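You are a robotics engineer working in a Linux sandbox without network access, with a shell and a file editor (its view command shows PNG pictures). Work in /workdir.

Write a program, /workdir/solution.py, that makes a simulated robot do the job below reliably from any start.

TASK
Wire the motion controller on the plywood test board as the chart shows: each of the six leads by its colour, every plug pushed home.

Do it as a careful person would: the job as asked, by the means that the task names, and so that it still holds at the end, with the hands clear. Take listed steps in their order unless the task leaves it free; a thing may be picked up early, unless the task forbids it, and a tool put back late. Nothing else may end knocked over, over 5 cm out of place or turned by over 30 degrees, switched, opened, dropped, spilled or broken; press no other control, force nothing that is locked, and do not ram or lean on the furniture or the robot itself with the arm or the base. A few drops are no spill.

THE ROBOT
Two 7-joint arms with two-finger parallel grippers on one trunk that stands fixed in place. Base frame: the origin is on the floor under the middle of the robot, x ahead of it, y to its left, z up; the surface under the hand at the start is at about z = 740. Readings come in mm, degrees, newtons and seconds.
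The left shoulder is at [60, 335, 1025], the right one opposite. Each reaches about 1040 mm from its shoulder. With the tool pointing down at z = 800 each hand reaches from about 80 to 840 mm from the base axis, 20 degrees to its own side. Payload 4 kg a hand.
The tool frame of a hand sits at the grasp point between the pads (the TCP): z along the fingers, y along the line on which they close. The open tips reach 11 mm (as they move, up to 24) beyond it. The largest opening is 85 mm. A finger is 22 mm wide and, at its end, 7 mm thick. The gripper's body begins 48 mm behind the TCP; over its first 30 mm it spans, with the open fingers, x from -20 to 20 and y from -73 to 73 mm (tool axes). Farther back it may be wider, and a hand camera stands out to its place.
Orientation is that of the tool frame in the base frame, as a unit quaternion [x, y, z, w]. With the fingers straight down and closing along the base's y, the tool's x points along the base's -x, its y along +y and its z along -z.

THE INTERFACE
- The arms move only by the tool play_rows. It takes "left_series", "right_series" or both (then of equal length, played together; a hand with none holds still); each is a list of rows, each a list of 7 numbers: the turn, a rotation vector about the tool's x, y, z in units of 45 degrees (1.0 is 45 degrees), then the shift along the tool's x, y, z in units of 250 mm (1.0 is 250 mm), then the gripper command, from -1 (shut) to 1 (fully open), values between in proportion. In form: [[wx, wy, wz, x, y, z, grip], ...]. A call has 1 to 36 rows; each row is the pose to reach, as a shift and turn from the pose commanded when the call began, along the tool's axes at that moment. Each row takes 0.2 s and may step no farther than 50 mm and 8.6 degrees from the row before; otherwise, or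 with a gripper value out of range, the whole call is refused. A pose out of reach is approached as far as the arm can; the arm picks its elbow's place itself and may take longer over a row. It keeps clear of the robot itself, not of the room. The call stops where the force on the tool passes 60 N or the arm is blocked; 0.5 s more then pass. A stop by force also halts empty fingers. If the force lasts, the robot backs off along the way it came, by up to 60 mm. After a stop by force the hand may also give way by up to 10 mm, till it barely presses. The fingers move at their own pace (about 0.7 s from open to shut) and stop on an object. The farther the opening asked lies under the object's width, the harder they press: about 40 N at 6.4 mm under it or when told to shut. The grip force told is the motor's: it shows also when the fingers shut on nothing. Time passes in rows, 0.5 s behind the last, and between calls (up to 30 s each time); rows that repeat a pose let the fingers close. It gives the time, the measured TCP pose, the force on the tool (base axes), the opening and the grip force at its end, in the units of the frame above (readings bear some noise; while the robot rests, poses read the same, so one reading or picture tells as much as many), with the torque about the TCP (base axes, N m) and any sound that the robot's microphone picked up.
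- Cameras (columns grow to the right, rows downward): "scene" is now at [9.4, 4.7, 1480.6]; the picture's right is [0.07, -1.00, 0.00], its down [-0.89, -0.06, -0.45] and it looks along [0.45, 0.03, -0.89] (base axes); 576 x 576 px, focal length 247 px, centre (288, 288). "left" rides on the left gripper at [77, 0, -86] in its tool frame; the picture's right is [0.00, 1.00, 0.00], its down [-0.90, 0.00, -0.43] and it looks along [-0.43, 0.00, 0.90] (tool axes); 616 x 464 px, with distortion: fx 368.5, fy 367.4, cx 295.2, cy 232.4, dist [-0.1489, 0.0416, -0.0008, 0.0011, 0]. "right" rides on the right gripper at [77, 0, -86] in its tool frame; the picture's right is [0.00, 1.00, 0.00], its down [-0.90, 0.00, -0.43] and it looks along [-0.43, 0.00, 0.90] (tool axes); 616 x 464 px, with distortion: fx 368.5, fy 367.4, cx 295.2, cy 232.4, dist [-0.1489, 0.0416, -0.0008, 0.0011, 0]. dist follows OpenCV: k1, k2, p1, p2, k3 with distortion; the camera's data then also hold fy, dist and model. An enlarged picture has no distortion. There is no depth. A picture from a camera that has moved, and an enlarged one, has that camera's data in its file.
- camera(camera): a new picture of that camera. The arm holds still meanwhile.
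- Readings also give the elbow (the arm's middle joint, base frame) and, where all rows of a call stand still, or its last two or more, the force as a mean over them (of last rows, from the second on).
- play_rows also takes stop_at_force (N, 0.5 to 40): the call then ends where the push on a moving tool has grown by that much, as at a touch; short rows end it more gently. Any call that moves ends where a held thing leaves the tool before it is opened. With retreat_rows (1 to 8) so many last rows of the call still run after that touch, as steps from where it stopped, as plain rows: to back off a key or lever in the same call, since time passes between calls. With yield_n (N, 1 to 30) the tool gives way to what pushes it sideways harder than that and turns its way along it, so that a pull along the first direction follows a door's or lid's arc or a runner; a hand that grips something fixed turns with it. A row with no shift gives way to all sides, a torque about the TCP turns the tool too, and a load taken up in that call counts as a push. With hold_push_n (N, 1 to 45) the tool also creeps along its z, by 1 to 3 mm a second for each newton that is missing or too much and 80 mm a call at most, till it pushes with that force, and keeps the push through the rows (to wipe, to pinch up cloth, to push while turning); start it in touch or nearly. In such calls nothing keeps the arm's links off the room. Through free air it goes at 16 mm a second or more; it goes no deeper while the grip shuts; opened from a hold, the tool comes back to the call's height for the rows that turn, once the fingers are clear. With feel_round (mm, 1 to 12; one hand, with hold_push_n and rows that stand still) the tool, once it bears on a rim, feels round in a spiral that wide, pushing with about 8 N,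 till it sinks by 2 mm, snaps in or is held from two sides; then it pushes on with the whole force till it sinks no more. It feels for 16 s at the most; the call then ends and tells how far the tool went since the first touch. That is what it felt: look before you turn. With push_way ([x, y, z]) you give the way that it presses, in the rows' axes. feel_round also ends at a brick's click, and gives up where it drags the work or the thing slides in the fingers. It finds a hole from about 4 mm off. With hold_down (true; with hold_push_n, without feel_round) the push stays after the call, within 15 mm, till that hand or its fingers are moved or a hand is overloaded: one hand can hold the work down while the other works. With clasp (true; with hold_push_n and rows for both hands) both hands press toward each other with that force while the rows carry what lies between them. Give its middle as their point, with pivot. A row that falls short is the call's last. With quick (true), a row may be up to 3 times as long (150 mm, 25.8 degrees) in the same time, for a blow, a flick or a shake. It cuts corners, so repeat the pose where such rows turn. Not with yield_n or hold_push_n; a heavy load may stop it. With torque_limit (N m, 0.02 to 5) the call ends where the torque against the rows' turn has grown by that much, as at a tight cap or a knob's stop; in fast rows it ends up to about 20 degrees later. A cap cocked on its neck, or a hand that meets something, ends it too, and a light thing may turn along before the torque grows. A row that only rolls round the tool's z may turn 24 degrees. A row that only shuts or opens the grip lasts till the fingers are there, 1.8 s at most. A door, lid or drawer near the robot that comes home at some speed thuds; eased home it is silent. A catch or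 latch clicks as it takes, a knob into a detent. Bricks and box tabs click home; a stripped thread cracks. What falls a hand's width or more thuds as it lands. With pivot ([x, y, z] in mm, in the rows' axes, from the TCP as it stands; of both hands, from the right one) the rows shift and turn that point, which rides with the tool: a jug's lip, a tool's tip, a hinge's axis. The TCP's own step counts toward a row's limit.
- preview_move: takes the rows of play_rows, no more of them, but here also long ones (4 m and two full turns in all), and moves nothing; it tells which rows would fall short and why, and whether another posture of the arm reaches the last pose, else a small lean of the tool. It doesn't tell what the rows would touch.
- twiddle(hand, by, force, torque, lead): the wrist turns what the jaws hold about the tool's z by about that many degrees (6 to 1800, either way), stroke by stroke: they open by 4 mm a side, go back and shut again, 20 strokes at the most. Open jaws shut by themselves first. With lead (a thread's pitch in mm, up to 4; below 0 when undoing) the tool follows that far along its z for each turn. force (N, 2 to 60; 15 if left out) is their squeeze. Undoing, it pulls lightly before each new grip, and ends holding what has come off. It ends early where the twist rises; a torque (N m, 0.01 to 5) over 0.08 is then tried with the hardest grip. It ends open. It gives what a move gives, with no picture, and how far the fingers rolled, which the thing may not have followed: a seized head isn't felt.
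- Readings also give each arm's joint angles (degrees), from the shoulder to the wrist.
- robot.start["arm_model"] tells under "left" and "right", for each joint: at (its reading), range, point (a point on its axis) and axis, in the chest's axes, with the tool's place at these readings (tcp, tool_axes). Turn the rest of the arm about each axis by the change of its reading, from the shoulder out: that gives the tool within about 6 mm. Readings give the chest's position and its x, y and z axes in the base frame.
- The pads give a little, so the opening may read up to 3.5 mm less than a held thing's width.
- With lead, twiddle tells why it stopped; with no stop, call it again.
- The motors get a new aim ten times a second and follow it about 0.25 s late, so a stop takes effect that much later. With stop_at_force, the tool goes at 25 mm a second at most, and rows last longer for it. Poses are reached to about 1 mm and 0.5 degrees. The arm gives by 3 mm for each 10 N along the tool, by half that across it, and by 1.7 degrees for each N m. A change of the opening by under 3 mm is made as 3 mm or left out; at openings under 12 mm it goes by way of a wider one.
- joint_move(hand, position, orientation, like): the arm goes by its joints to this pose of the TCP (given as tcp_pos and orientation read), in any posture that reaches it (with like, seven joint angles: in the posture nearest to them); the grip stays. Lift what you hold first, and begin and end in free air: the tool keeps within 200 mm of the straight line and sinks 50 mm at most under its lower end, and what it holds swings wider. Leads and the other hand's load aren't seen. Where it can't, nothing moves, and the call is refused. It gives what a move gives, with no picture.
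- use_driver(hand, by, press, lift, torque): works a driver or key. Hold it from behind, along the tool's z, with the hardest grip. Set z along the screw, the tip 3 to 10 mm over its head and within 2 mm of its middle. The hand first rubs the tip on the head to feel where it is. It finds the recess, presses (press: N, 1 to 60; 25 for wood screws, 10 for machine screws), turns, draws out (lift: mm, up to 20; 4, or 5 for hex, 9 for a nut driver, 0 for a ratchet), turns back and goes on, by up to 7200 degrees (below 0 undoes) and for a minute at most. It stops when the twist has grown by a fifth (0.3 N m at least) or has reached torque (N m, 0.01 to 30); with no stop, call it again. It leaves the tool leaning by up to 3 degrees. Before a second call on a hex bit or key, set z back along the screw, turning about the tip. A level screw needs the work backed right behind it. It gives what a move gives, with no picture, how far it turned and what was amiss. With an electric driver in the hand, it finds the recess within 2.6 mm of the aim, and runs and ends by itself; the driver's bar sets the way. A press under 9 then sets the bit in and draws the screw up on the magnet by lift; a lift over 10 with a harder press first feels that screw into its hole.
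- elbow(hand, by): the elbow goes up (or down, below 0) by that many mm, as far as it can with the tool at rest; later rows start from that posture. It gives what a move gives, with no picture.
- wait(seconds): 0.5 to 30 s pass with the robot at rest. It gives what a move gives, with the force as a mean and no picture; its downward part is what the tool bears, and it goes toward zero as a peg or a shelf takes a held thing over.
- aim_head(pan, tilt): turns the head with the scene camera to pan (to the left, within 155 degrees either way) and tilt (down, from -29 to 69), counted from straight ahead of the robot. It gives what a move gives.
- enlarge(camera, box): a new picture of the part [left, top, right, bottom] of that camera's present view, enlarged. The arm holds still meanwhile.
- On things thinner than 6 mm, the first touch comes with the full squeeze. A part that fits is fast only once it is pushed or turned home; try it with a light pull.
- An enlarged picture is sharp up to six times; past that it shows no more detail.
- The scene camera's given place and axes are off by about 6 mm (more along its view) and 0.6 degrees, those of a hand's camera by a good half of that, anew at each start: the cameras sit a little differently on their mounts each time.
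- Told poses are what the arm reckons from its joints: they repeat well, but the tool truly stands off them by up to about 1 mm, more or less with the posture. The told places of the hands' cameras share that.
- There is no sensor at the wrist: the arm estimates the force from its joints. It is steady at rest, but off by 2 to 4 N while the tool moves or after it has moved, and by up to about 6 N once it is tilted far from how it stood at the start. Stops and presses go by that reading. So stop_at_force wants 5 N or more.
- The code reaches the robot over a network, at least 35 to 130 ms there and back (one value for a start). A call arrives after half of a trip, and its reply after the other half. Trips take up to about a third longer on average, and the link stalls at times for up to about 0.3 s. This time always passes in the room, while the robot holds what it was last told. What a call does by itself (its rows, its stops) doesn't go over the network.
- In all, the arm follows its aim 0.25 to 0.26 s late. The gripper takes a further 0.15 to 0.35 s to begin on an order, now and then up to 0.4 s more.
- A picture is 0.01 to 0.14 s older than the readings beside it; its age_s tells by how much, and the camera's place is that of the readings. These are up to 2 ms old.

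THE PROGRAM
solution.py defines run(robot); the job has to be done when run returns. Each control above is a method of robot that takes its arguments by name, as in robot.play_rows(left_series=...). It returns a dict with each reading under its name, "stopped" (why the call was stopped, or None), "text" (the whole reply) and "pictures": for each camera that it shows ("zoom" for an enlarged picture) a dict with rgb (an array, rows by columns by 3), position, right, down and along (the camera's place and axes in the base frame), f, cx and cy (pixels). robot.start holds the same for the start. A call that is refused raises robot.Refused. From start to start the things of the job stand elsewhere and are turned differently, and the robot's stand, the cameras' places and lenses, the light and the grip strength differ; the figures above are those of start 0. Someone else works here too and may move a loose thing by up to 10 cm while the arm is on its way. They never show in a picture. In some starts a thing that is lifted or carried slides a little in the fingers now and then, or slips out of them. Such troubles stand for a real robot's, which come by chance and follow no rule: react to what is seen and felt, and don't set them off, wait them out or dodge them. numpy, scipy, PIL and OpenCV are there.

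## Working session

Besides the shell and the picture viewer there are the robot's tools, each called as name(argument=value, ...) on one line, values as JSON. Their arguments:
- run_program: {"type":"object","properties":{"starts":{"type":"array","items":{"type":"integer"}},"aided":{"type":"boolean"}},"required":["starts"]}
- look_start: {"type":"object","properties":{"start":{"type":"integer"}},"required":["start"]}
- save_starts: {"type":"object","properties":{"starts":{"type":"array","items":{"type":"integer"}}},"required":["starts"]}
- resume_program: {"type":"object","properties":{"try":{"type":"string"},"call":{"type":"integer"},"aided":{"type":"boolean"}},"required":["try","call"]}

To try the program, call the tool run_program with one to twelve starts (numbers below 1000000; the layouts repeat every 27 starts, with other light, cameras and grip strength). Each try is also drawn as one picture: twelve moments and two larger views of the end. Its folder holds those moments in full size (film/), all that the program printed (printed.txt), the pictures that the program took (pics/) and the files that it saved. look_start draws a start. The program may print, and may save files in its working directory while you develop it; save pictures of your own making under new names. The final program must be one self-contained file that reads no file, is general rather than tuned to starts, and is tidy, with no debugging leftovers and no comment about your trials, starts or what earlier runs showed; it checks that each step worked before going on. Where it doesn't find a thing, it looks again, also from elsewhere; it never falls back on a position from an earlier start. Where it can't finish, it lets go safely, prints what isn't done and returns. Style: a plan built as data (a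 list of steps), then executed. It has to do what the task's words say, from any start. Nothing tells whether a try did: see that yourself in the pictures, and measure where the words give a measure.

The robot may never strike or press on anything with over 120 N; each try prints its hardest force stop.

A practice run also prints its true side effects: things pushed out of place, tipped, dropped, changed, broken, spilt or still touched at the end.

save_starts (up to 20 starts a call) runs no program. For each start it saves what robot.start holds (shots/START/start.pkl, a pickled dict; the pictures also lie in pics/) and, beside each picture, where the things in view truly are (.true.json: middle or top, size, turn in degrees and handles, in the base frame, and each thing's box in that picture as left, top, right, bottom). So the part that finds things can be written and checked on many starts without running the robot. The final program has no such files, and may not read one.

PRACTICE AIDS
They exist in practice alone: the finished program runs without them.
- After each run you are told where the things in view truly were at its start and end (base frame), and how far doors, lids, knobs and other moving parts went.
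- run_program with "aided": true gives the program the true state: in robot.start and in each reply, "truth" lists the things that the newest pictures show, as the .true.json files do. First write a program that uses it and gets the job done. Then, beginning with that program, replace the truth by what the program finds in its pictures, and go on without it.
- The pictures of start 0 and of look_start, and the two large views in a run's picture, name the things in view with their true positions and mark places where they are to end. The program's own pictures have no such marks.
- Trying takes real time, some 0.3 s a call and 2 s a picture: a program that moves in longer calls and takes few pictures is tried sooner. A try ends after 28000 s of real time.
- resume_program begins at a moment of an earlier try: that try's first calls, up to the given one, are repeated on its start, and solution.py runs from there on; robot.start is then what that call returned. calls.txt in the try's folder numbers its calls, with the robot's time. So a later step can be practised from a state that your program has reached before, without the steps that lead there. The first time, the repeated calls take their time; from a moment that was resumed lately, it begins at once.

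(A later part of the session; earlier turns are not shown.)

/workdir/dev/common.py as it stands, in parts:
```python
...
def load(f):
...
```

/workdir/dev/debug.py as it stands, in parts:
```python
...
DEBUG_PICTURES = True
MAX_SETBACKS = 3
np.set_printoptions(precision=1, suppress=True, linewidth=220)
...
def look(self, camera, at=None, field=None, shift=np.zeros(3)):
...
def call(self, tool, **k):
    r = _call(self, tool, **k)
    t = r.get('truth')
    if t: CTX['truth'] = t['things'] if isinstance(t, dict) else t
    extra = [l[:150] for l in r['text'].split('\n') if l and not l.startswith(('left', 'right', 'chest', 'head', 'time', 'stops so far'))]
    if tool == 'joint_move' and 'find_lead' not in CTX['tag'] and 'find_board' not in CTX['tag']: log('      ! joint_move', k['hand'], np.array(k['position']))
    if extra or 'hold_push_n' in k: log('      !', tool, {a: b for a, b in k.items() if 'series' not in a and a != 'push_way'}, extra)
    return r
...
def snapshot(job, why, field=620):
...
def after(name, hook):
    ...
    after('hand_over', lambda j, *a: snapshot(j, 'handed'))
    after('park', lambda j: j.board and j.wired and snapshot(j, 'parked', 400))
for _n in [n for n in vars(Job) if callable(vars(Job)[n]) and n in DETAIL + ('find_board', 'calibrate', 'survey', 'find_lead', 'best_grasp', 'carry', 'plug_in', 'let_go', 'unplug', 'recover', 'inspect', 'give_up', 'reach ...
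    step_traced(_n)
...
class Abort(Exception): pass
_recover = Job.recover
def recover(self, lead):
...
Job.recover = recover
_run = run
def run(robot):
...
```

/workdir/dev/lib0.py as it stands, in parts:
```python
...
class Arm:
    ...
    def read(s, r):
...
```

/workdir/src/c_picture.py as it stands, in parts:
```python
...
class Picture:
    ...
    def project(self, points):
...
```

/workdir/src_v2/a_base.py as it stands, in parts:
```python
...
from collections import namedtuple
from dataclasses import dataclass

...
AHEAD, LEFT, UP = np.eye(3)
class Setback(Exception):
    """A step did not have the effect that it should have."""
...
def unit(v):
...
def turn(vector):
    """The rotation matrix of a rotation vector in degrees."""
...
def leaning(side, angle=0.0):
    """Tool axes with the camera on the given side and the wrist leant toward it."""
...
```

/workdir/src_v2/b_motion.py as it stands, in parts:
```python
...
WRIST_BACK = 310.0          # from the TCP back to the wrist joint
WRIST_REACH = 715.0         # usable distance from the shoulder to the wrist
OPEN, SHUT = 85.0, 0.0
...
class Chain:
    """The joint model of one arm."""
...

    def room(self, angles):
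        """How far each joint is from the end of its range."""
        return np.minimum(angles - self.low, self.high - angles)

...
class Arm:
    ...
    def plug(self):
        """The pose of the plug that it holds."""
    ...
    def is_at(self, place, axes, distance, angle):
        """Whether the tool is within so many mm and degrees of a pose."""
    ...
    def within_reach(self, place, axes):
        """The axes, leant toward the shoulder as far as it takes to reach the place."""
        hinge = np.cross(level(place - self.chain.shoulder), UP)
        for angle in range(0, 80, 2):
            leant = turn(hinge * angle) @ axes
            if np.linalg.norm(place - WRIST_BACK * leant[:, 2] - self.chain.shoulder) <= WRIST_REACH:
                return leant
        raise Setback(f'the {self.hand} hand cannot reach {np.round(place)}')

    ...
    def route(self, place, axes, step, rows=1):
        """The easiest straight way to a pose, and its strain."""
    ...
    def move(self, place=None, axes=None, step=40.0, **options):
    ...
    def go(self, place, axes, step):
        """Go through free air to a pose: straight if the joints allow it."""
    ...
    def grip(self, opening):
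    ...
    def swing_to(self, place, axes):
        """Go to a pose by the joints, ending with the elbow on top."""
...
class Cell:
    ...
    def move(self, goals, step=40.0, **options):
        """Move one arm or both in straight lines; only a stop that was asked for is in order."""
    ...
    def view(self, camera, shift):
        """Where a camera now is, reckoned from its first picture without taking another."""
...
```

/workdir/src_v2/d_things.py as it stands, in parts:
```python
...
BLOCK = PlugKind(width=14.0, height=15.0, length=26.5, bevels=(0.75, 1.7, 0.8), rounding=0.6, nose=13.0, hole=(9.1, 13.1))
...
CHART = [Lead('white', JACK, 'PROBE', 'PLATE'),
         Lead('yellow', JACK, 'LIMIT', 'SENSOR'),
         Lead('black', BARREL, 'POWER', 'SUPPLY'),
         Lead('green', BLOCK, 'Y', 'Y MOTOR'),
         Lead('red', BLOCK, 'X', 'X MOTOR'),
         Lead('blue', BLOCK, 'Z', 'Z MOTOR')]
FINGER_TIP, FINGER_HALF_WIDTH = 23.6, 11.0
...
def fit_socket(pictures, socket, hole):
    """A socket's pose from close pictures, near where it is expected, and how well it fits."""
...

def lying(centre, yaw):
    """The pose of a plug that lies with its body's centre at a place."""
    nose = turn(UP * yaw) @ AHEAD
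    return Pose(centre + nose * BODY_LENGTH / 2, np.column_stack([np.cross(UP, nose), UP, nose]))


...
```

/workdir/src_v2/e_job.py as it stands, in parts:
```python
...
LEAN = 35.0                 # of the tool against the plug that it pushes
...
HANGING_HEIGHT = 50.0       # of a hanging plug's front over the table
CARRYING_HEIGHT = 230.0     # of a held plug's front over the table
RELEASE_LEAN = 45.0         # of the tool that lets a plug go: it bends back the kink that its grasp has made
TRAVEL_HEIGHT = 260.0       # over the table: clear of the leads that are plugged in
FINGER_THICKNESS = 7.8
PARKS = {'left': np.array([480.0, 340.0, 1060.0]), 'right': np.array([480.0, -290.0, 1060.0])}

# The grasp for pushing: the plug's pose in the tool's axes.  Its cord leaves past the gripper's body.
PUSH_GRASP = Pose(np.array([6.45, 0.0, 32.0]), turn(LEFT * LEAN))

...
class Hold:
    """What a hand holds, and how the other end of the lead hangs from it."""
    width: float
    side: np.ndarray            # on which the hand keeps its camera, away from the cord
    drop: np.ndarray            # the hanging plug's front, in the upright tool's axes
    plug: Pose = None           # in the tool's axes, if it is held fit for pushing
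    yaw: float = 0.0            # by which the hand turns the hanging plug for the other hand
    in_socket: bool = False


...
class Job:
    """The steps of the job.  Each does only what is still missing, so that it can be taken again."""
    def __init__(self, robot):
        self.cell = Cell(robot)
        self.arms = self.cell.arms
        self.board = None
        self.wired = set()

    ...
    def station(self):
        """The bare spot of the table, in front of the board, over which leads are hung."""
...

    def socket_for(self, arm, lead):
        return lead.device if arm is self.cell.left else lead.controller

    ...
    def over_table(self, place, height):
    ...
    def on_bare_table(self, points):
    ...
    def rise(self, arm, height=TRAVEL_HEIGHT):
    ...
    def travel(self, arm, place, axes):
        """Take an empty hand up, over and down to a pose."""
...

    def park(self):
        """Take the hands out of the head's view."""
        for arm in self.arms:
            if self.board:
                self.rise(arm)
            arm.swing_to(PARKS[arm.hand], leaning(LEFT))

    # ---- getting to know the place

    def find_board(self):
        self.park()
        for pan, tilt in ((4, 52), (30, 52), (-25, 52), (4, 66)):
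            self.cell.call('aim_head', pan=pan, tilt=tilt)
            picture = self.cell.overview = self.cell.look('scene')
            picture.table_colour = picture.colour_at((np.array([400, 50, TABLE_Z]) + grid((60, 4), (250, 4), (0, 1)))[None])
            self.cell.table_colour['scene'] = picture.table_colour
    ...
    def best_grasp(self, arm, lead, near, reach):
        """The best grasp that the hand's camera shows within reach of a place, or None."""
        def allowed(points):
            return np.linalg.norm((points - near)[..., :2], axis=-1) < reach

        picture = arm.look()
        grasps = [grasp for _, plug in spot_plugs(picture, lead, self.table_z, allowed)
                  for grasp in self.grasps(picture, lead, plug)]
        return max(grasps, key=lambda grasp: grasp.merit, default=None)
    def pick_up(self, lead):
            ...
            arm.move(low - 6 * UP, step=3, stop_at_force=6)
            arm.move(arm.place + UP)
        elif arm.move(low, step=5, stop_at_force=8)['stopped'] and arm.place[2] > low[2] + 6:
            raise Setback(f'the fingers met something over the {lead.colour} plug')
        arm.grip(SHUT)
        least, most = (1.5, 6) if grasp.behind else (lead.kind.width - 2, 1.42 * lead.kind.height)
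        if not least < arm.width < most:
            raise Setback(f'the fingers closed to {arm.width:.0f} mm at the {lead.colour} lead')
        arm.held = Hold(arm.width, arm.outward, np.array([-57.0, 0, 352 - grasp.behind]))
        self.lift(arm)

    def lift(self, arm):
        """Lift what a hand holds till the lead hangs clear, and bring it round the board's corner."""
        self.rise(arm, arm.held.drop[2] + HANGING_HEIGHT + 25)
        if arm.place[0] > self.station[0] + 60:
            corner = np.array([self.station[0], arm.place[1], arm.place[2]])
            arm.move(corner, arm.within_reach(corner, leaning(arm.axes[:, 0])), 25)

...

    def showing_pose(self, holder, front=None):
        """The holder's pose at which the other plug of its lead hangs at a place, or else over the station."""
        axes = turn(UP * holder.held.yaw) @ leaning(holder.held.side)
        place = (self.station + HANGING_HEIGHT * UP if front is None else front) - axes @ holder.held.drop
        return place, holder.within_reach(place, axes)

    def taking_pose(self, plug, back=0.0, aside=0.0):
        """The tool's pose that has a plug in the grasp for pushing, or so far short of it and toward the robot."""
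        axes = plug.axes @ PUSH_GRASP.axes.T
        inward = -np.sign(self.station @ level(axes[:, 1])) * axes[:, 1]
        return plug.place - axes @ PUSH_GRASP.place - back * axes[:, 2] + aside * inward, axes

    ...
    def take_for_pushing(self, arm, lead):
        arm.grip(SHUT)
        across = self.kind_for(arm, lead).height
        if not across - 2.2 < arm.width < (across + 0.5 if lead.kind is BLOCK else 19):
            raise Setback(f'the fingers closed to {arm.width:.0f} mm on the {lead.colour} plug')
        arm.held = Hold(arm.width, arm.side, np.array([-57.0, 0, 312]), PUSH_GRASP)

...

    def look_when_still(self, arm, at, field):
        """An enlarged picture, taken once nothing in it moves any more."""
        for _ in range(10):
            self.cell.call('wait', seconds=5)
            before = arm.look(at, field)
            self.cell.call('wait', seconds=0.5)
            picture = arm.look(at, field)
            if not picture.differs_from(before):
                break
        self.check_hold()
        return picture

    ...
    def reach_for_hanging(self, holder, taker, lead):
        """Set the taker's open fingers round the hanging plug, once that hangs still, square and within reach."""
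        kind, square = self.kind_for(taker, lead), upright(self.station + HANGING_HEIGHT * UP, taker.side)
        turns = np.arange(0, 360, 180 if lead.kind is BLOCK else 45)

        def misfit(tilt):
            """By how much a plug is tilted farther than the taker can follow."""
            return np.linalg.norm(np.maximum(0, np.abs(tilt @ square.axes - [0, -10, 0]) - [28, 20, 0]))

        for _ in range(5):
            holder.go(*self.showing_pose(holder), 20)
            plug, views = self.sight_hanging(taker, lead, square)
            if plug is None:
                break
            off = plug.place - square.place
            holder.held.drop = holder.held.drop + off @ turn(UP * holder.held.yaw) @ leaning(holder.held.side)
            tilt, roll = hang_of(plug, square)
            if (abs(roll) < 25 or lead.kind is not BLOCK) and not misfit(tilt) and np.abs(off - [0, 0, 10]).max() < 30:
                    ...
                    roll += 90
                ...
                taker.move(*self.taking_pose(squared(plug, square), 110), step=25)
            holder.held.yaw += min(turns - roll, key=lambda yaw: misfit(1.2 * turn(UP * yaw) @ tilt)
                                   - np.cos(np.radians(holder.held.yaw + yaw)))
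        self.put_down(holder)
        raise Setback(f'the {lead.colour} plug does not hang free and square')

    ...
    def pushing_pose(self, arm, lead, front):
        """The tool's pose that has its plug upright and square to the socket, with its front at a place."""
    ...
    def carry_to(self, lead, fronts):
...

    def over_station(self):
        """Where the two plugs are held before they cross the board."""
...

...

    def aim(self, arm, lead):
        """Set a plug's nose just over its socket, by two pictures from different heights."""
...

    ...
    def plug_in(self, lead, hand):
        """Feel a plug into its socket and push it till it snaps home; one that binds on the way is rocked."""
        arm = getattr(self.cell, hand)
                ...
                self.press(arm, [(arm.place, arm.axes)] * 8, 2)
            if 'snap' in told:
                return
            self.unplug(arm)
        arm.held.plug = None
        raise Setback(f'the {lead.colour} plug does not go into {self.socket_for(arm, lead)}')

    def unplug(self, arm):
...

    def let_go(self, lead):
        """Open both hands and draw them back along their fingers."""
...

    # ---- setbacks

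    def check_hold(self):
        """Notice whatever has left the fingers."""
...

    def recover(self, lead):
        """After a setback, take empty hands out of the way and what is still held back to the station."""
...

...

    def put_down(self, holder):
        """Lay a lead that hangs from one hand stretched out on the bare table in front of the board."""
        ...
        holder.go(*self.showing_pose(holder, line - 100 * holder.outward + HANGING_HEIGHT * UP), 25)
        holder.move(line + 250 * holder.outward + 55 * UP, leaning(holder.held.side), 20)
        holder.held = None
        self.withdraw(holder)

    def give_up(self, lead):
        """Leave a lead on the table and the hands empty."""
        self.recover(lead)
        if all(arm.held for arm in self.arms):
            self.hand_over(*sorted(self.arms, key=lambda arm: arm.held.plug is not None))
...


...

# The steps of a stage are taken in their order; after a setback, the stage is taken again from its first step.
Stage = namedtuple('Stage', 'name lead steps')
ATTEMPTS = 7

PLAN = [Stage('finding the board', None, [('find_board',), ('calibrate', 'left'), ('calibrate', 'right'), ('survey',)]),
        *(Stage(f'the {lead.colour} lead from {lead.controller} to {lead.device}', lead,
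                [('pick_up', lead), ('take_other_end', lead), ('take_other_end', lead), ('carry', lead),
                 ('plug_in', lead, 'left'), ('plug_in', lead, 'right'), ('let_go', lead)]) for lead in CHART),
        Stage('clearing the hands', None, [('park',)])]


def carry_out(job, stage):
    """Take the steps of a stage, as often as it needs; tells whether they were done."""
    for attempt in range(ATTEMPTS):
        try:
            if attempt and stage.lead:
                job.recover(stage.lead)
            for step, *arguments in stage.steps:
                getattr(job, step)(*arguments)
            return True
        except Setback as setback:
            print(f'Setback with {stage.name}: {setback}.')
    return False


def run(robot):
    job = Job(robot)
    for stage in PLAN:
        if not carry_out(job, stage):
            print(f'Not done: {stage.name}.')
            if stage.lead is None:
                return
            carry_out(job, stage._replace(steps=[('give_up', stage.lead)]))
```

View /workdir/out/a.png

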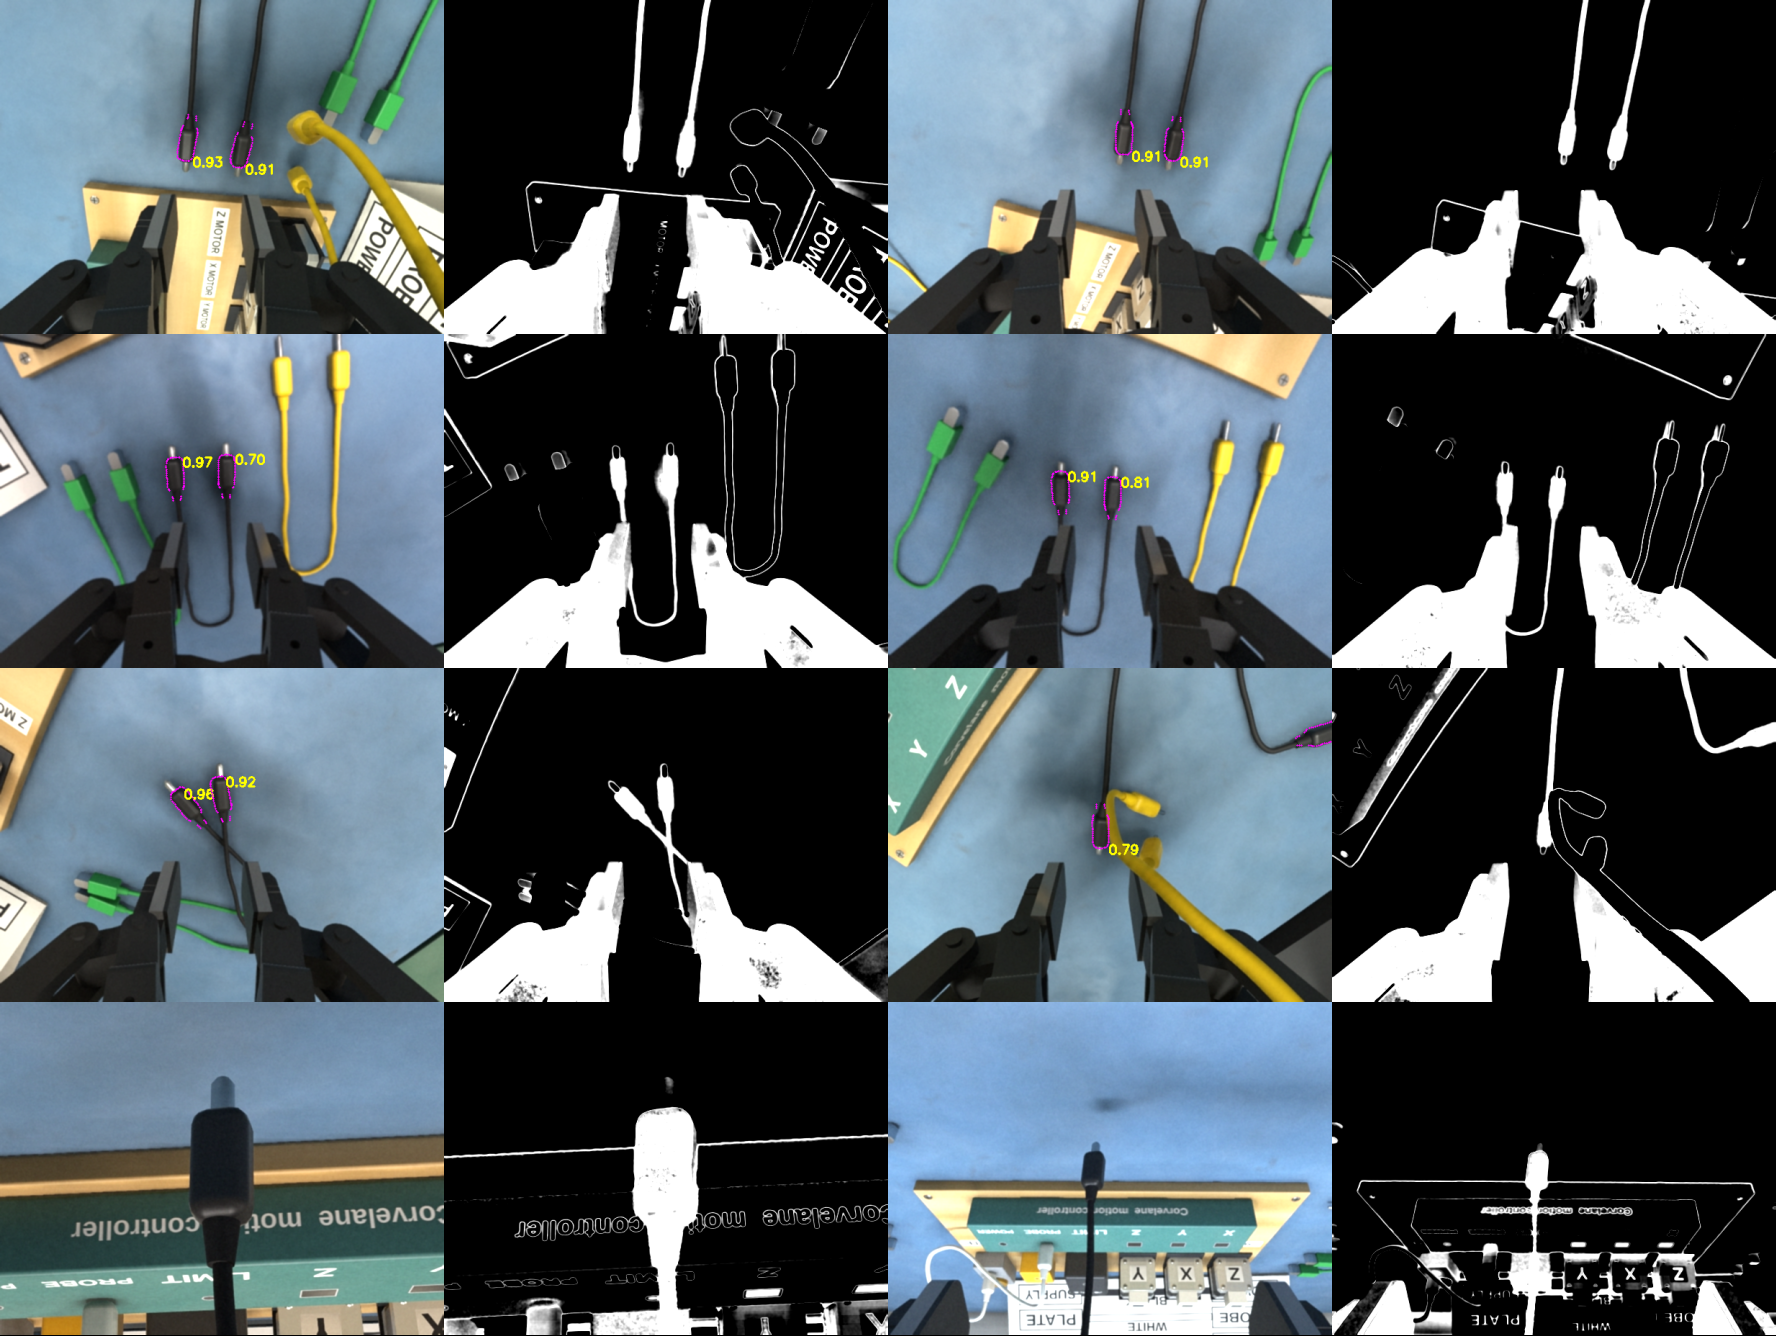

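```bash
cd /workdir && python3 - <<'EOF'
s=open('src/e_job.py').read()
def sub(old,new,count=1):
    global s
    assert s.count(old)>=1, old
    s=s.replace(old,new,count)
def between(a,b,new):
    global s
    i=s.index(a); j=s.index(b,i) if b else len(s)
    s=s[:i]+new+s[j:]

between("RELEASE_LEAN =","TRAVEL_HEIGHT =","""SHOWING_TILT = 30.0         # of a held plug, so that its cord falls on the side of the other hand
RELEASE_LEAN = 30.0         # of the tool that lets a plug go: it bends back the kink that its grasp has made
""")
sub("""
# The grasp for pushing:""","""
# While the device's plug goes in, the other is held so far from it, and no lower than this, that the cord stays off the hands.
TRAILING, TRAILING_HEIGHT = np.array([-173.0, -100.0, 0.0]), 170.0

# The grasp for pushing:""")
between("    side: np.ndarray            # on which the hand keeps","    plug: Pose = None","""    axes: np.ndarray            # of the tool while it shows the hanging plug
    drop: np.ndarray            # from the TCP to the hanging plug's front
""")
sub("self.wired = set()","self.seated = set()             # the sockets that have their plugs")
sub("""    def socket_for(self, arm, lead):""","""    def is_wired(self, lead):
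        return {lead.controller, lead.device} <= self.seated

    def socket_for(self, arm, lead):""")
between("    def park(self):","    # ---- getting to know",'''    def back_out(self, arm):
        """Open a hand and draw it back along its fingers."""
        arm.held = None
        if arm.opening < 30:
            arm.grip(30)
        if arm.place[2] < self.table_z + 150:
            arm.move(arm.place - 120 * arm.axes[:, 2], step=20)

    def withdraw(self, arm):
        """Take a hand empty out of the other's way and out of the head's view."""
        park = PARKS[arm.hand]
        if arm.is_at(park, leaning(LEFT), 5, 3):
            return
        if self.board:
            with suppress(Setback):
                self.back_out(arm)
                aside = np.array([arm.place[0], park[1], max(park[2], arm.place[2])])
                arm.move(aside, arm.within_reach(aside, arm.axes))
        arm.swing_to(park, leaning(LEFT))

    def park(self):
        for arm in self.arms:
            self.withdraw(arm)

''')
sub("""        def allowed(points):
            return np.linalg.norm((points - near)[..., :2], axis=-1) < reach

        picture = arm.look()
""","""        def allowed(points):
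            return (np.linalg.norm((points - near)[..., :2], axis=-1) < reach) & (picture.project(points)[..., 1] < fingers)

        picture = arm.look()
        fingers = picture.project(arm.place + arm.axes @ [FINGER_HALF_WIDTH + 1, 0, FINGER_TIP])[1]
""")
sub("Hold(arm.width, arm.outward, np.array([-57.0, 0, 352 - grasp.behind]))","Hold(arm.width, leaning(arm.outward), -65 * arm.outward - (355 - grasp.behind) * UP)")
sub("self.rise(arm, arm.held.drop[2] + HANGING_HEIGHT + 25)","self.rise(arm, (HANGING_HEIGHT + 25 if self.on_bare_table(arm.place) else CARRYING_HEIGHT) - arm.held.drop[2])")
between("        axes = turn(UP * holder.held.yaw) @ leaning(holder.held.side)","    def taking_pose",'''        spin = turn(UP * holder.held.yaw)
        place = (self.station + HANGING_HEIGHT * UP if front is None else front) - spin @ holder.held.drop
        return place, holder.within_reach(place, spin @ holder.held.axes)

''')
between("        arm.held = Hold(arm.width, arm.side,","    def look_when_still",'''        axes = turn(np.cross(arm.outward, UP) * SHOWING_TILT) @ leaning(arm.side, LEAN)
        arm.held = Hold(arm.width, axes, axes @ PUSH_GRASP.place - 64 * arm.outward - 283 * UP, PUSH_GRASP)

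    def hand_over(self, giver, holder):
        """Swing the lead end over end, so nearly straight that it catches on nothing, and let the giver's plug go."""
        chord, hinge = unit(holder.place - giver.place), np.cross(holder.outward, UP)
        if giver.held.yaw and chord[2] < -0.7:
            giver.held.yaw = 0
            giver.move(*self.showing_pose(giver, holder.plug.place), step=20)
        holder.held.yaw, length, middle = 0, -giver.held.drop[2], self.station + 240 * UP
        for angle in (-45, 0, 45):
            half = turn(hinge * angle) @ holder.outward * (length - 35) / 2
            if unit(half)[2] > chord[2] - 0.2:
                self.cell.move({holder: (middle + half, holder.held.axes),
                                giver: (middle - half, turn(hinge * max(0, angle / 2)) @ giver.held.axes)})
                self.check_hold()
        place, axes = self.showing_pose(holder)
        below = np.r_[self.station[:2], place[2] - length + 70] + 30 * giver.outward
        self.cell.move({holder: (place, axes), giver: (below, turn(hinge * RELEASE_LEAN) @ giver.held.axes)})
        self.check_hold()
        giver.held = None
        giver.grip(50)
        giver.move(giver.place - 200 * giver.axes[:, 2], step=25)

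''')
sub("""        turns = np.arange(0, 360, 180 if lead.kind is BLOCK else 45)
""","")
sub("[0, -10, 0]) - [28, 20, 0]","[0, -11, 0]) - [28, 18, 0]")
sub("off @ turn(UP * holder.held.yaw) @ leaning(holder.held.side)","off @ turn(UP * holder.held.yaw)")
sub("""            holder.held.yaw += min(turns - roll, key=lambda yaw: misfit(1.2 * turn(UP * yaw) @ tilt)
                                   - np.cos(np.radians(holder.held.yaw + yaw)))
""","""            turns = (-roll, 180 - roll) if lead.kind is BLOCK else range(0, 360, 30)
            holder.held.yaw += min(turns, key=lambda yaw: misfit(1.2 * turn(UP * yaw) @ tilt)
                                   - np.cos(np.radians(holder.held.yaw + yaw)))
""")
between("    def over_station(self):","    def aim(self",'''    def carry_both(self, lead, front):
        """Bring the front of the device's plug to a place, with the other plug trailing."""
        trailing = self.over_table(front + TRAILING, max(front[2] - self.table_z, TRAILING_HEIGHT))
        self.carry_to(lead, {self.cell.left: front, self.cell.right: trailing})

    def carry_to_station(self, lead):
        self.carry_both(lead, self.station + [90, 50, CARRYING_HEIGHT])

    def carry_to_device(self, lead):
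        socket = self.socket(lead.device).place
        self.carry_both(lead, self.over_table(socket, CARRYING_HEIGHT))
        self.carry_both(lead, socket + (lead.kind.nose + 45) * UP)

    def carry_to_controller(self, lead):
        """Take the left hand away, and bring the other plug round the front, where no cords stand."""
        self.withdraw(self.cell.left)
        self.carry_to(lead, {self.cell.right: self.socket(lead.controller).place + [-65, 0, lead.kind.nose + 45]})

''')
sub("""            if 'snap' in told:
                return
""","""            if 'snap' in told:
                self.seated.add(self.socket_for(arm, lead))
                self.back_out(arm)
                return
""")
sub('"""Feel a plug into its socket and push it till it snaps home; one that binds on the way is rocked."""',
    '"""Feel a plug into its socket, push it till it snaps home, rocking it if it binds, and let it go."""')
between("    def let_go(self, lead):","    # ---- setbacks",'''    def inspect(self, lead):
        """Look whether a lead's plugs are still in their sockets."""
        arm, names = self.cell.right, sorted({lead.controller, lead.device} & self.seated)
        if not names:
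            return
        between = np.mean([self.socket(name).place for name in names], axis=0)
        place, axes = np.array([self.board.place[0] - 85, between[1], self.table_z + 175]), leaning(arm.side, LEAN)
        arm.opening = OPEN
        if abs(arm.place[0] - place[0]) < 30 and arm.is_at(place, axes, 300, 10):
            arm.move(place, axes)
        else:
            self.travel(arm, place, axes)
        for name in names:
            socket = self.socket(name)
            if is_empty(arm.look(socket.place + 10 * UP, 70), socket, lead):
                self.seated.remove(name)
        if not self.seated.issuperset(names):
            raise Setback(f'the {lead.colour} lead has come out again')

''')
between("    def recover(self, lead):","    def put_down(self",'''    def gather(self, lead):
        """Undo what an earlier attempt has left: empty hands go away, and the lead comes back to the station."""
        self.check_hold()
        for arm in self.arms:
            if not arm.held:
                self.withdraw(arm)
            elif arm.held.in_socket:
                self.unplug(arm)
        for arm in self.arms:
            if self.socket_for(arm, lead) in self.seated:
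                self.take_out(arm, lead)
        holders = [arm for arm in self.arms if arm.held]
        if len(holders) == 1:
            self.lift(holders[0])
        elif holders and self.cell.left.place[0] > self.station[0] + 120:
            self.cell.move({arm: (self.over_table(arm.place, CARRYING_HEIGHT + 30), arm.axes) for arm in holders}, 30)
            self.carry_to_station(lead)

    def take_out(self, arm, lead):
        """Take a plug out of its socket again."""
        name, other = self.socket_for(arm, lead), self.cell.other(arm)
        front = self.socket(name).place
        if other.held:
            self.carry_to(lead, {other: self.over_table(other.place - 65 * AHEAD, TRAILING_HEIGHT)})
            self.carry_to(lead, {other: self.over_table(front + TRAILING, TRAILING_HEIGHT)})
        place, axes = self.pushing_pose(arm, lead, front)
        arm.opening = 30
        self.travel(arm, place - 100 * axes[:, 2], axes)
        arm.move(place, axes, step=5, stop_at_force=10)
        self.seated.remove(name)
        self.take_for_pushing(arm, lead)
        self.unplug(arm)

''')
sub("""        holder.move(line + 250 * holder.outward + 55 * UP, leaning(holder.held.side), 20)
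        holder.held = None
""","""        holder.move(line + 250 * holder.outward + 55 * UP, holder.held.axes, 20)
""")
sub("        self.recover(lead)\n        if all(","        self.gather(lead)\n        if all(")
between("# The steps of a stage are taken",None,'''# The steps of a stage are taken in their order; after a setback, the stage is taken again from its first step.
Stage = namedtuple('Stage', 'name lead steps')
ATTEMPTS = 6

SETTING_UP = Stage('finding the board', None, [('find_board',), ('calibrate', 'left'), ('calibrate', 'right'), ('survey',)])
WIRING = [Stage(f'the {lead.colour} lead from {lead.controller} to {lead.device}', lead,
                [('gather', lead), ('pick_up', lead), ('take_other_end', lead), ('take_other_end', lead),
                 ('carry_to_station', lead), ('carry_to_device', lead), ('plug_in', lead, 'left'),
                 ('carry_to_controller', lead), ('plug_in', lead, 'right'), ('inspect', lead)]) for lead in CHART]
CHECKING = Stage('checking the leads', None, [('inspect', lead) for lead in reversed(CHART)])
CLEARING = Stage('clearing the hands', None, [('park',)])

PLAN = [SETTING_UP, *WIRING, CHECKING, *WIRING, CLEARING]


def carry_out(job, stage):
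    """Take the steps of a stage, as often as it needs; tells whether they were done."""
    for _ in range(ATTEMPTS):
        if stage.lead and job.is_wired(stage.lead):
            return True
        try:
            for step, *arguments in stage.steps:
                getattr(job, step)(*arguments)
            return True
        except Setback as setback:
            print(f'Setback with {stage.name}: {setback}.')
    return False


def run(robot):
    job = Job(robot)
    for stage in PLAN:
        if not carry_out(job, stage):
            if stage is SETTING_UP:
                break
            if stage.lead:
                carry_out(job, stage._replace(steps=[('give_up', stage.lead)]))
    for stage in WIRING:
        if not job.is_wired(stage.lead):
            print(f'Not done: {stage.name}.')
''')
open('src/e_job.py','w').write(s)
s=open('src/a_base.py').read()
sub("from dataclasses","from contextlib import suppress\nfrom dataclasses")
open('src/a_base.py','w').write(s)
s=open('src/d_things.py').read()
sub("def lying(centre, yaw):",'''def is_empty(picture, socket, lead):
    """Whether a picture shows a socket's open hole."""
    seen, support = fit_socket([picture], socket, lead.kind.hole)
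    return support > 0.8 and np.linalg.norm(seen.place - socket.place) < 4


def lying(centre, yaw):''')
open('src/d_things.py','w').write(s)
s=open('dev/debug.py').read()
sub("after('park', lambda j: j.board and j.wired and snapshot(j, 'parked', 400))","after('park', lambda j: j.board and j.seated and snapshot(j, 'parked', 400))")
sub("'carry', 'plug_in', 'let_go', 'unplug', 'recover',","'carry_to_station', 'carry_to_controller', 'take_out', 'unplug', 'gather',")
between("_recover = Job.recover","_run = run",'''_print = print
def print(*a, **k):
    _print(*a, **k)
    if str(a[0]).startswith('Setback with') and 'file' not in k:
        CTX['setbacks'] = CTX.get('setbacks', 0) + 1
        if DEBUG_PICTURES: snapshot(CTX['job'], 'setback', 800)
        if CTX['setbacks'] > MAX_SETBACKS: raise Abort()
''')
sub("MAX_SETBACKS = 3","MAX_SETBACKS = 4")
sub("'find_lead' not in CTX['tag'] and 'find_board' not in CTX['tag']","not CTX['tag'].startswith(('find_', 'withdraw'))")
open('dev/debug.py','w').write(s)
EOF
cat dev/fake.py
```

```text
"""kinematic fake robot: checks logic and reach without pictures"""
exec(open('/workdir/dev/common.py').read())
import random
class Fake:
    class Refused(Exception): pass
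    def __init__(s,n,slip=0):
        s.start=pickle.load(open(f'/workdir/shots/{n}/start.pkl','rb')); s.r=dict(s.start); s.t=0; s.slip=slip
        s.ch={h:Chain(s.start,h) for h in ('left','right')}
        s.q={h:np.array(s.start[h+'_joint angles']) for h in s.ch}
        s.pose={h:(np.array(s.start[h+'_tcp_pos']),Rotation.from_quat(s.start[h+'_orientation']).as_matrix()) for h in s.ch}
        s.w={h:85. for h in s.ch}; s.want=13; s.minmargin=99; s.notes=[]; s.bad={}
    def reply(s,text='',stopped=None):
        r=dict(s.r); r.update(text=text,stopped=stopped,time_s=s.t)
        for h in s.ch:
            r[h+'_tcp_pos']=s.pose[h][0].tolist(); r[h+'_orientation']=Rotation.from_matrix(s.pose[h][1]).as_quat().tolist()
            r[h+'_joint angles']=s.q[h].tolist(); r[h+'_grip_width']=s.w[h]
        return r
    def play_rows(s,**k):
        for h in s.ch:
            rows=k.get(h+'_series')
            if not rows: continue
            p0,R0=s.pose[h]; last=(p0,R0)
            for row in rows:
                p,R=p0+R0@np.array(row[3:6])*250,R0@turn(np.array(row[:3])*45)
                assert np.linalg.norm(p-last[0])<=50 and np.linalg.norm(turn_vector(R@last[1].T))<=8.6,'step'
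                last=(p,R); q=s.ch[h].inverse(p,R,s.q[h])
                if q is None: s.notes.append(f"noik {h} {p}"); continue
                # drift toward elbow-up
                s.q[h]=q; m=np.minimum(q-s.ch[h].low,s.ch[h].high-q)
                if m.min()<3: s.bad.setdefault((h,int(m.argmin())+1,[f.function for f in __import__('inspect').stack()[1:8] if 'e_job' in f.filename][0]),[]).append(round(m.min()))
                if m.min()<s.minmargin: s.minmargin=m.min(); s.where=(h,int(m.argmin())+1,np.round(p))
            s.pose[h]=last; o=(row[6]+1)/2*85
            if o>1: s.w[h]=o
            elif s.w[h]>20: s.w[h]=s.want
            elif random.random()<s.slip: s.w[h]=0.3
        s.t+=0.5+0.2*len(rows or k.get('left_series'))
        if 'feel_round' in k: return s.reply('first touch: [1, 2, -14.0]\nheard: snap' if random.random()>s.slip*10 else 'first touch: [1, 2, -0.1]','x')
        return s.reply()
    def joint_move(s,hand,position,orientation,like):
        w=[f.function for f in __import__('inspect').stack()[1:9] if 'e_job' in f.filename]; w[0]!='park' and s.notes.append(f'swing {hand} {w[:2]}'); s.q[hand]=np.array(like); s.pose[hand]=(np.array(position),Rotation.from_quat(orientation).as_matrix()); s.t+=4; return s.reply()
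    def wait(s,seconds): s.t+=seconds; return s.reply()
    def aim_head(s,**k): return s.reply()
def stub(n,robot):
    g=globals(); T=truths(n)
    pic=Picture(robot.start['pictures']['scene']); pic.table_colour=pic.colour_at((np.array([400,50,740.])+grid((60,4),(250,4),(0,1)))[None])
    B,_=_spot_board(pic,740)
    Cell.look=lambda *a,**k: pic
    g['spot_board']=lambda *a:(B,1.); g['fit_board']=lambda *a:(B,1.); g['fit_fingers']=lambda p,tool,w:(tool,1.)
    g['fit_socket']=lambda p,s,h:(s,1.); g['fit_plug']=lambda v,k,e,*a:(e,1. if random.random()>robot.slip*3 else 0.); g['search_plug']=lambda v,o,e,*a:e
    def sh(v,k,e,*a):
        t=np.r_[np.random.normal(0,WILD,2),np.random.normal(0,2*WILD)]
        return Pose(e.place+np.random.normal(0,WILD,3),turn(t*[1,1,0])@turn(t*UP)@e.axes),1. if random.random()>robot.slip*3 else 0.
    g['spot_hanging']=sh; pic.likeness=lambda c:0; pic.differs_from=lambda o:False
    Picture.colour_at=lambda *a:0
    def plugs(lead):
        robot.want=lead.kind.width+.2
        out=[]
        for t in T:
            if t['name']==lead.colour+' plug':
                c=np.array(t['centre'],float); L=[u for u in T if u['name']==lead.colour+' lead']
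                d=c-np.array(L[0]['centre']) if L else -np.sign(c[1]-B.place[1])*LEFT
                out.append((1.,lying(c,math.degrees(math.atan2(d[1],d[0])))))
        return out or [(1.,lying(B.place+[30,280,-36],-90))]
    g['spot_plugs']=lambda p,lead,*a:plugs(lead)
    def bg(self,arm,lead,near,reach):
        p=min((p for _,p in plugs(lead)),key=lambda p:np.linalg.norm(centre_of(p)-near)); return Grasp(1.,centre_of(p),-level(p.axes[:,2]),26,0)
    Job.best_grasp=bg
    g['nose_is_broad']=lambda p,plug: (abs(plug.axes[0,0])>.7) != (random.random()<robot.slip*10)
WILD=float(os.environ.get('WILD',0)); _spot_board=spot_board; _colour_at=Picture.colour_at
if __name__=='__main__':
    slip=float(sys.argv[1])
    for n in map(int,sys.argv[2:]):
        random.seed(n); np.random.seed(n); Picture.colour_at=_colour_at; r=Fake(n%27,slip); stub(n%27,r); t=time.time(); run(r)
        print('start',n,'sim time %.0f'%r.t,'margin %.0f'%r.minmargin,r.where,r.notes[:6],{k:(len(v),min(v)) for k,v in r.bad.items()},'cpu %.0f'%(time.time()-t),flush=True)
```

```bash
cd /workdir && sed -i "s/    Picture.colour_at=lambda \*a:0/    Picture.colour_at=lambda *a:0; g['is_empty']=lambda *a: random.random()<robot.slip*5/; s/w\[0\]!='park' and/w[0]!='withdraw' and/" dev/fake.py && (python3 dev/fake.py 0 0 1 2 3 5 > out/f1.txt 2>&1 & WILD=6 python3 dev/fake.py 0.01 9 12 19 > out/f2.txt 2>&1; wait); cut -c1-330 out/f1.txt out/f2.txt
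```

```text
start 0 sim time 705 margin 8 ('left', 6, array([ 572.,  318., 1170.])) [] {} cpu 4
start 1 sim time 702 margin 7 ('left', 6, array([ 626.,  310., 1170.])) [] {} cpu 4
start 2 sim time 710 margin 6 ('left', 6, array([ 578.,  418., 1170.])) [] {} cpu 4
start 3 sim time 708 margin 4 ('left', 6, array([ 590.,  250., 1170.])) [] {} cpu 4
start 5 sim time 712 margin 4 ('right', 6, array([ 593., -197., 1170.])) [] {} cpu 5
Setback with the black lead from POWER to SUPPLY: the right arm has no posture for [ 378.   85. 1089.].
Setback with the black lead from POWER to SUPPLY: the right arm has no posture for [ 378.   85. 1089.].
Setback with the black lead from POWER to SUPPLY: the right arm has no posture for [ 378.   85. 1089.].
Setback with the black lead from POWER to SUPPLY: the right arm has no posture for [ 378.   85. 1089.].
Setback with the black lead from POWER to SUPPLY: the right arm has no posture for [ 378.   85. 1089.].
Setback with the black lead from POWER to SUPPLY: the right arm has no posture for [ 378.   85. 1089.].
start 9 sim time 897 margin 4 ('left', 6, array([ 594.,  404., 1170.])) [] {} cpu 6
Setback with the black lead from POWER to SUPPLY: the lead has slipped from the left hand.
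Setback with the red lead from X to X MOTOR: the lead has slipped from the left hand.
Setback with checking the leads: the black lead has come out again.
Setback with checking the leads: the blue lead has come out again.
start 12 sim time 1099 margin 1 ('right', 6, array([ 419.,   89., 1099.])) ["swing right ['reach_for_hanging', 'take_other_end']"] {('right', 6, 'carry_to'): (1, 1)} cpu 7
Setback with the yellow lead from LIMIT to SENSOR: the lead has slipped from the right hand.
Setback with the black lead from POWER to SUPPLY: the lead has slipped from the left hand.
Setback with the blue lead from Z to Z MOTOR: the blue lead has come out again.
start 19 sim time 878 margin -6 ('left', 6, array([ 408.,  129., 1285.])) ["swing left ['reach_for_hanging', 'take_other_end']"] {('left', 6, 'lift'): (6, -6)} cpu 5
```

```bash
cd /workdir && python3 - <<'EOF'
exec(open('dev/common.py').read())
st=pickle.load(open('shots/0/start.pkl','rb')); c=Chain(st,'left')
p=c.points; print(np.linalg.norm(p[3]-p[1]),np.linalg.norm(p[5]-p[3]),np.linalg.norm(c.tcp-p[5]))
EOF
python3 - <<'EOF'
def sub(old,new,count=1):
    global s
    assert s.count(old)>=1, old
    s=s.replace(old,new,count)
s=open('/workdir/src/b_motion.py').read()
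sub("""            if np.linalg.norm(place - WRIST_BACK * leant[:, 2] - self.chain.shoulder) <= WRIST_REACH:
""","""            if self.chain.reaches(place, leant[:, 2]):
""")
sub("""    def room(self, angles):""",'''    def reaches(self, place, direction):
        """Whether the tool can point that way at a place, with neither the arm stretched nor the wrist bent too far."""
        to_wrist = place - WRIST_BACK * direction - self.shoulder
        span, (upper, fore) = np.linalg.norm(to_wrist), np.linalg.norm(np.diff(self.points[1::2], axis=0), axis=1)
        if span > WRIST_REACH:
            return False
        bend = math.acos(to_wrist @ direction / span) - math.acos((span ** 2 + fore ** 2 - upper ** 2) / (2 * span * fore))
        return math.degrees(bend) < self.high[5] - 4

    def room(self, angles):''')
open('/workdir/src/b_motion.py','w').write(s)
s=open('/workdir/src/e_job.py').read()
sub('''    def showing_pose(self, holder, front=None):
        """The holder's pose at which the other plug of its lead hangs at a place, or else over the station."""
        spin = turn(UP * holder.held.yaw)
''','''    def showing_pose(self, holder, front=None, yaw=0.0):
        """The holder's pose at which the other plug of its lead hangs at a place, or else over the station."""
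        spin = turn(UP * (holder.held.yaw + yaw))
''')
sub("""            holder.held.yaw += min(turns, key=lambda yaw: misfit(1.2 * turn(UP * yaw) @ tilt)
                                   - np.cos(np.radians(holder.held.yaw + yaw)))
""","""            holder.held.yaw += min(turns, key=lambda yaw: misfit(1.2 * turn(UP * yaw) @ tilt)
                                   + holder.route(*self.showing_pose(holder, yaw=yaw), 20)[1] / 20)
""")
sub("""        for _ in range(5):
            holder.go(""","""        holder.held.yaw = 0
        for _ in range(5):
            holder.go(""")
open('/workdir/src/e_job.py','w').write(s)
EOF
(python3 dev/fake.py 0 0 1 2 3 5 > out/f1.txt 2>&1 & WILD=6 python3 dev/fake.py 0.01 9 12 19 > out/f2.txt 2>&1; wait); cut -c1-330 out/f1.txt out/f2.txt; dev/build.sh dev/debug.py
```

```text
420.76333015128586 314.38948773774234 309.50066235793423
start 0 sim time 705 margin 8 ('left', 6, array([ 572.,  318., 1170.])) [] {} cpu 4
start 1 sim time 702 margin 7 ('left', 6, array([ 626.,  310., 1170.])) [] {} cpu 4
start 2 sim time 710 margin 6 ('left', 6, array([ 578.,  418., 1170.])) [] {} cpu 4
start 3 sim time 708 margin 4 ('left', 6, array([ 590.,  250., 1170.])) [] {} cpu 4
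start 5 sim time 711 margin 7 ('left', 4, array([302., 148., 910.])) [] {} cpu 4
start 9 sim time 887 margin 4 ('left', 6, array([ 594.,  404., 1170.])) [] {} cpu 6
Setback with the black lead from POWER to SUPPLY: the lead has slipped from the right hand.
Setback with the red lead from X to X MOTOR: the lead has slipped from the right hand.
Setback with checking the leads: the red lead has come out again.
Setback with checking the leads: the blue lead has come out again.
start 12 sim time 1111 margin 5 ('right', 6, array([ 433.,   97., 1094.])) [] {} cpu 8
Setback with the yellow lead from LIMIT to SENSOR: the lead has slipped from the right hand.
Setback with the black lead from POWER to SUPPLY: the lead has slipped from the left hand.
Setback with the blue lead from Z to Z MOTOR: the blue lead has come out again.
start 19 sim time 881 margin 4 ('left', 6, array([ 588.,  250., 1170.])) [] {} cpu 5
1442 solution.py
```

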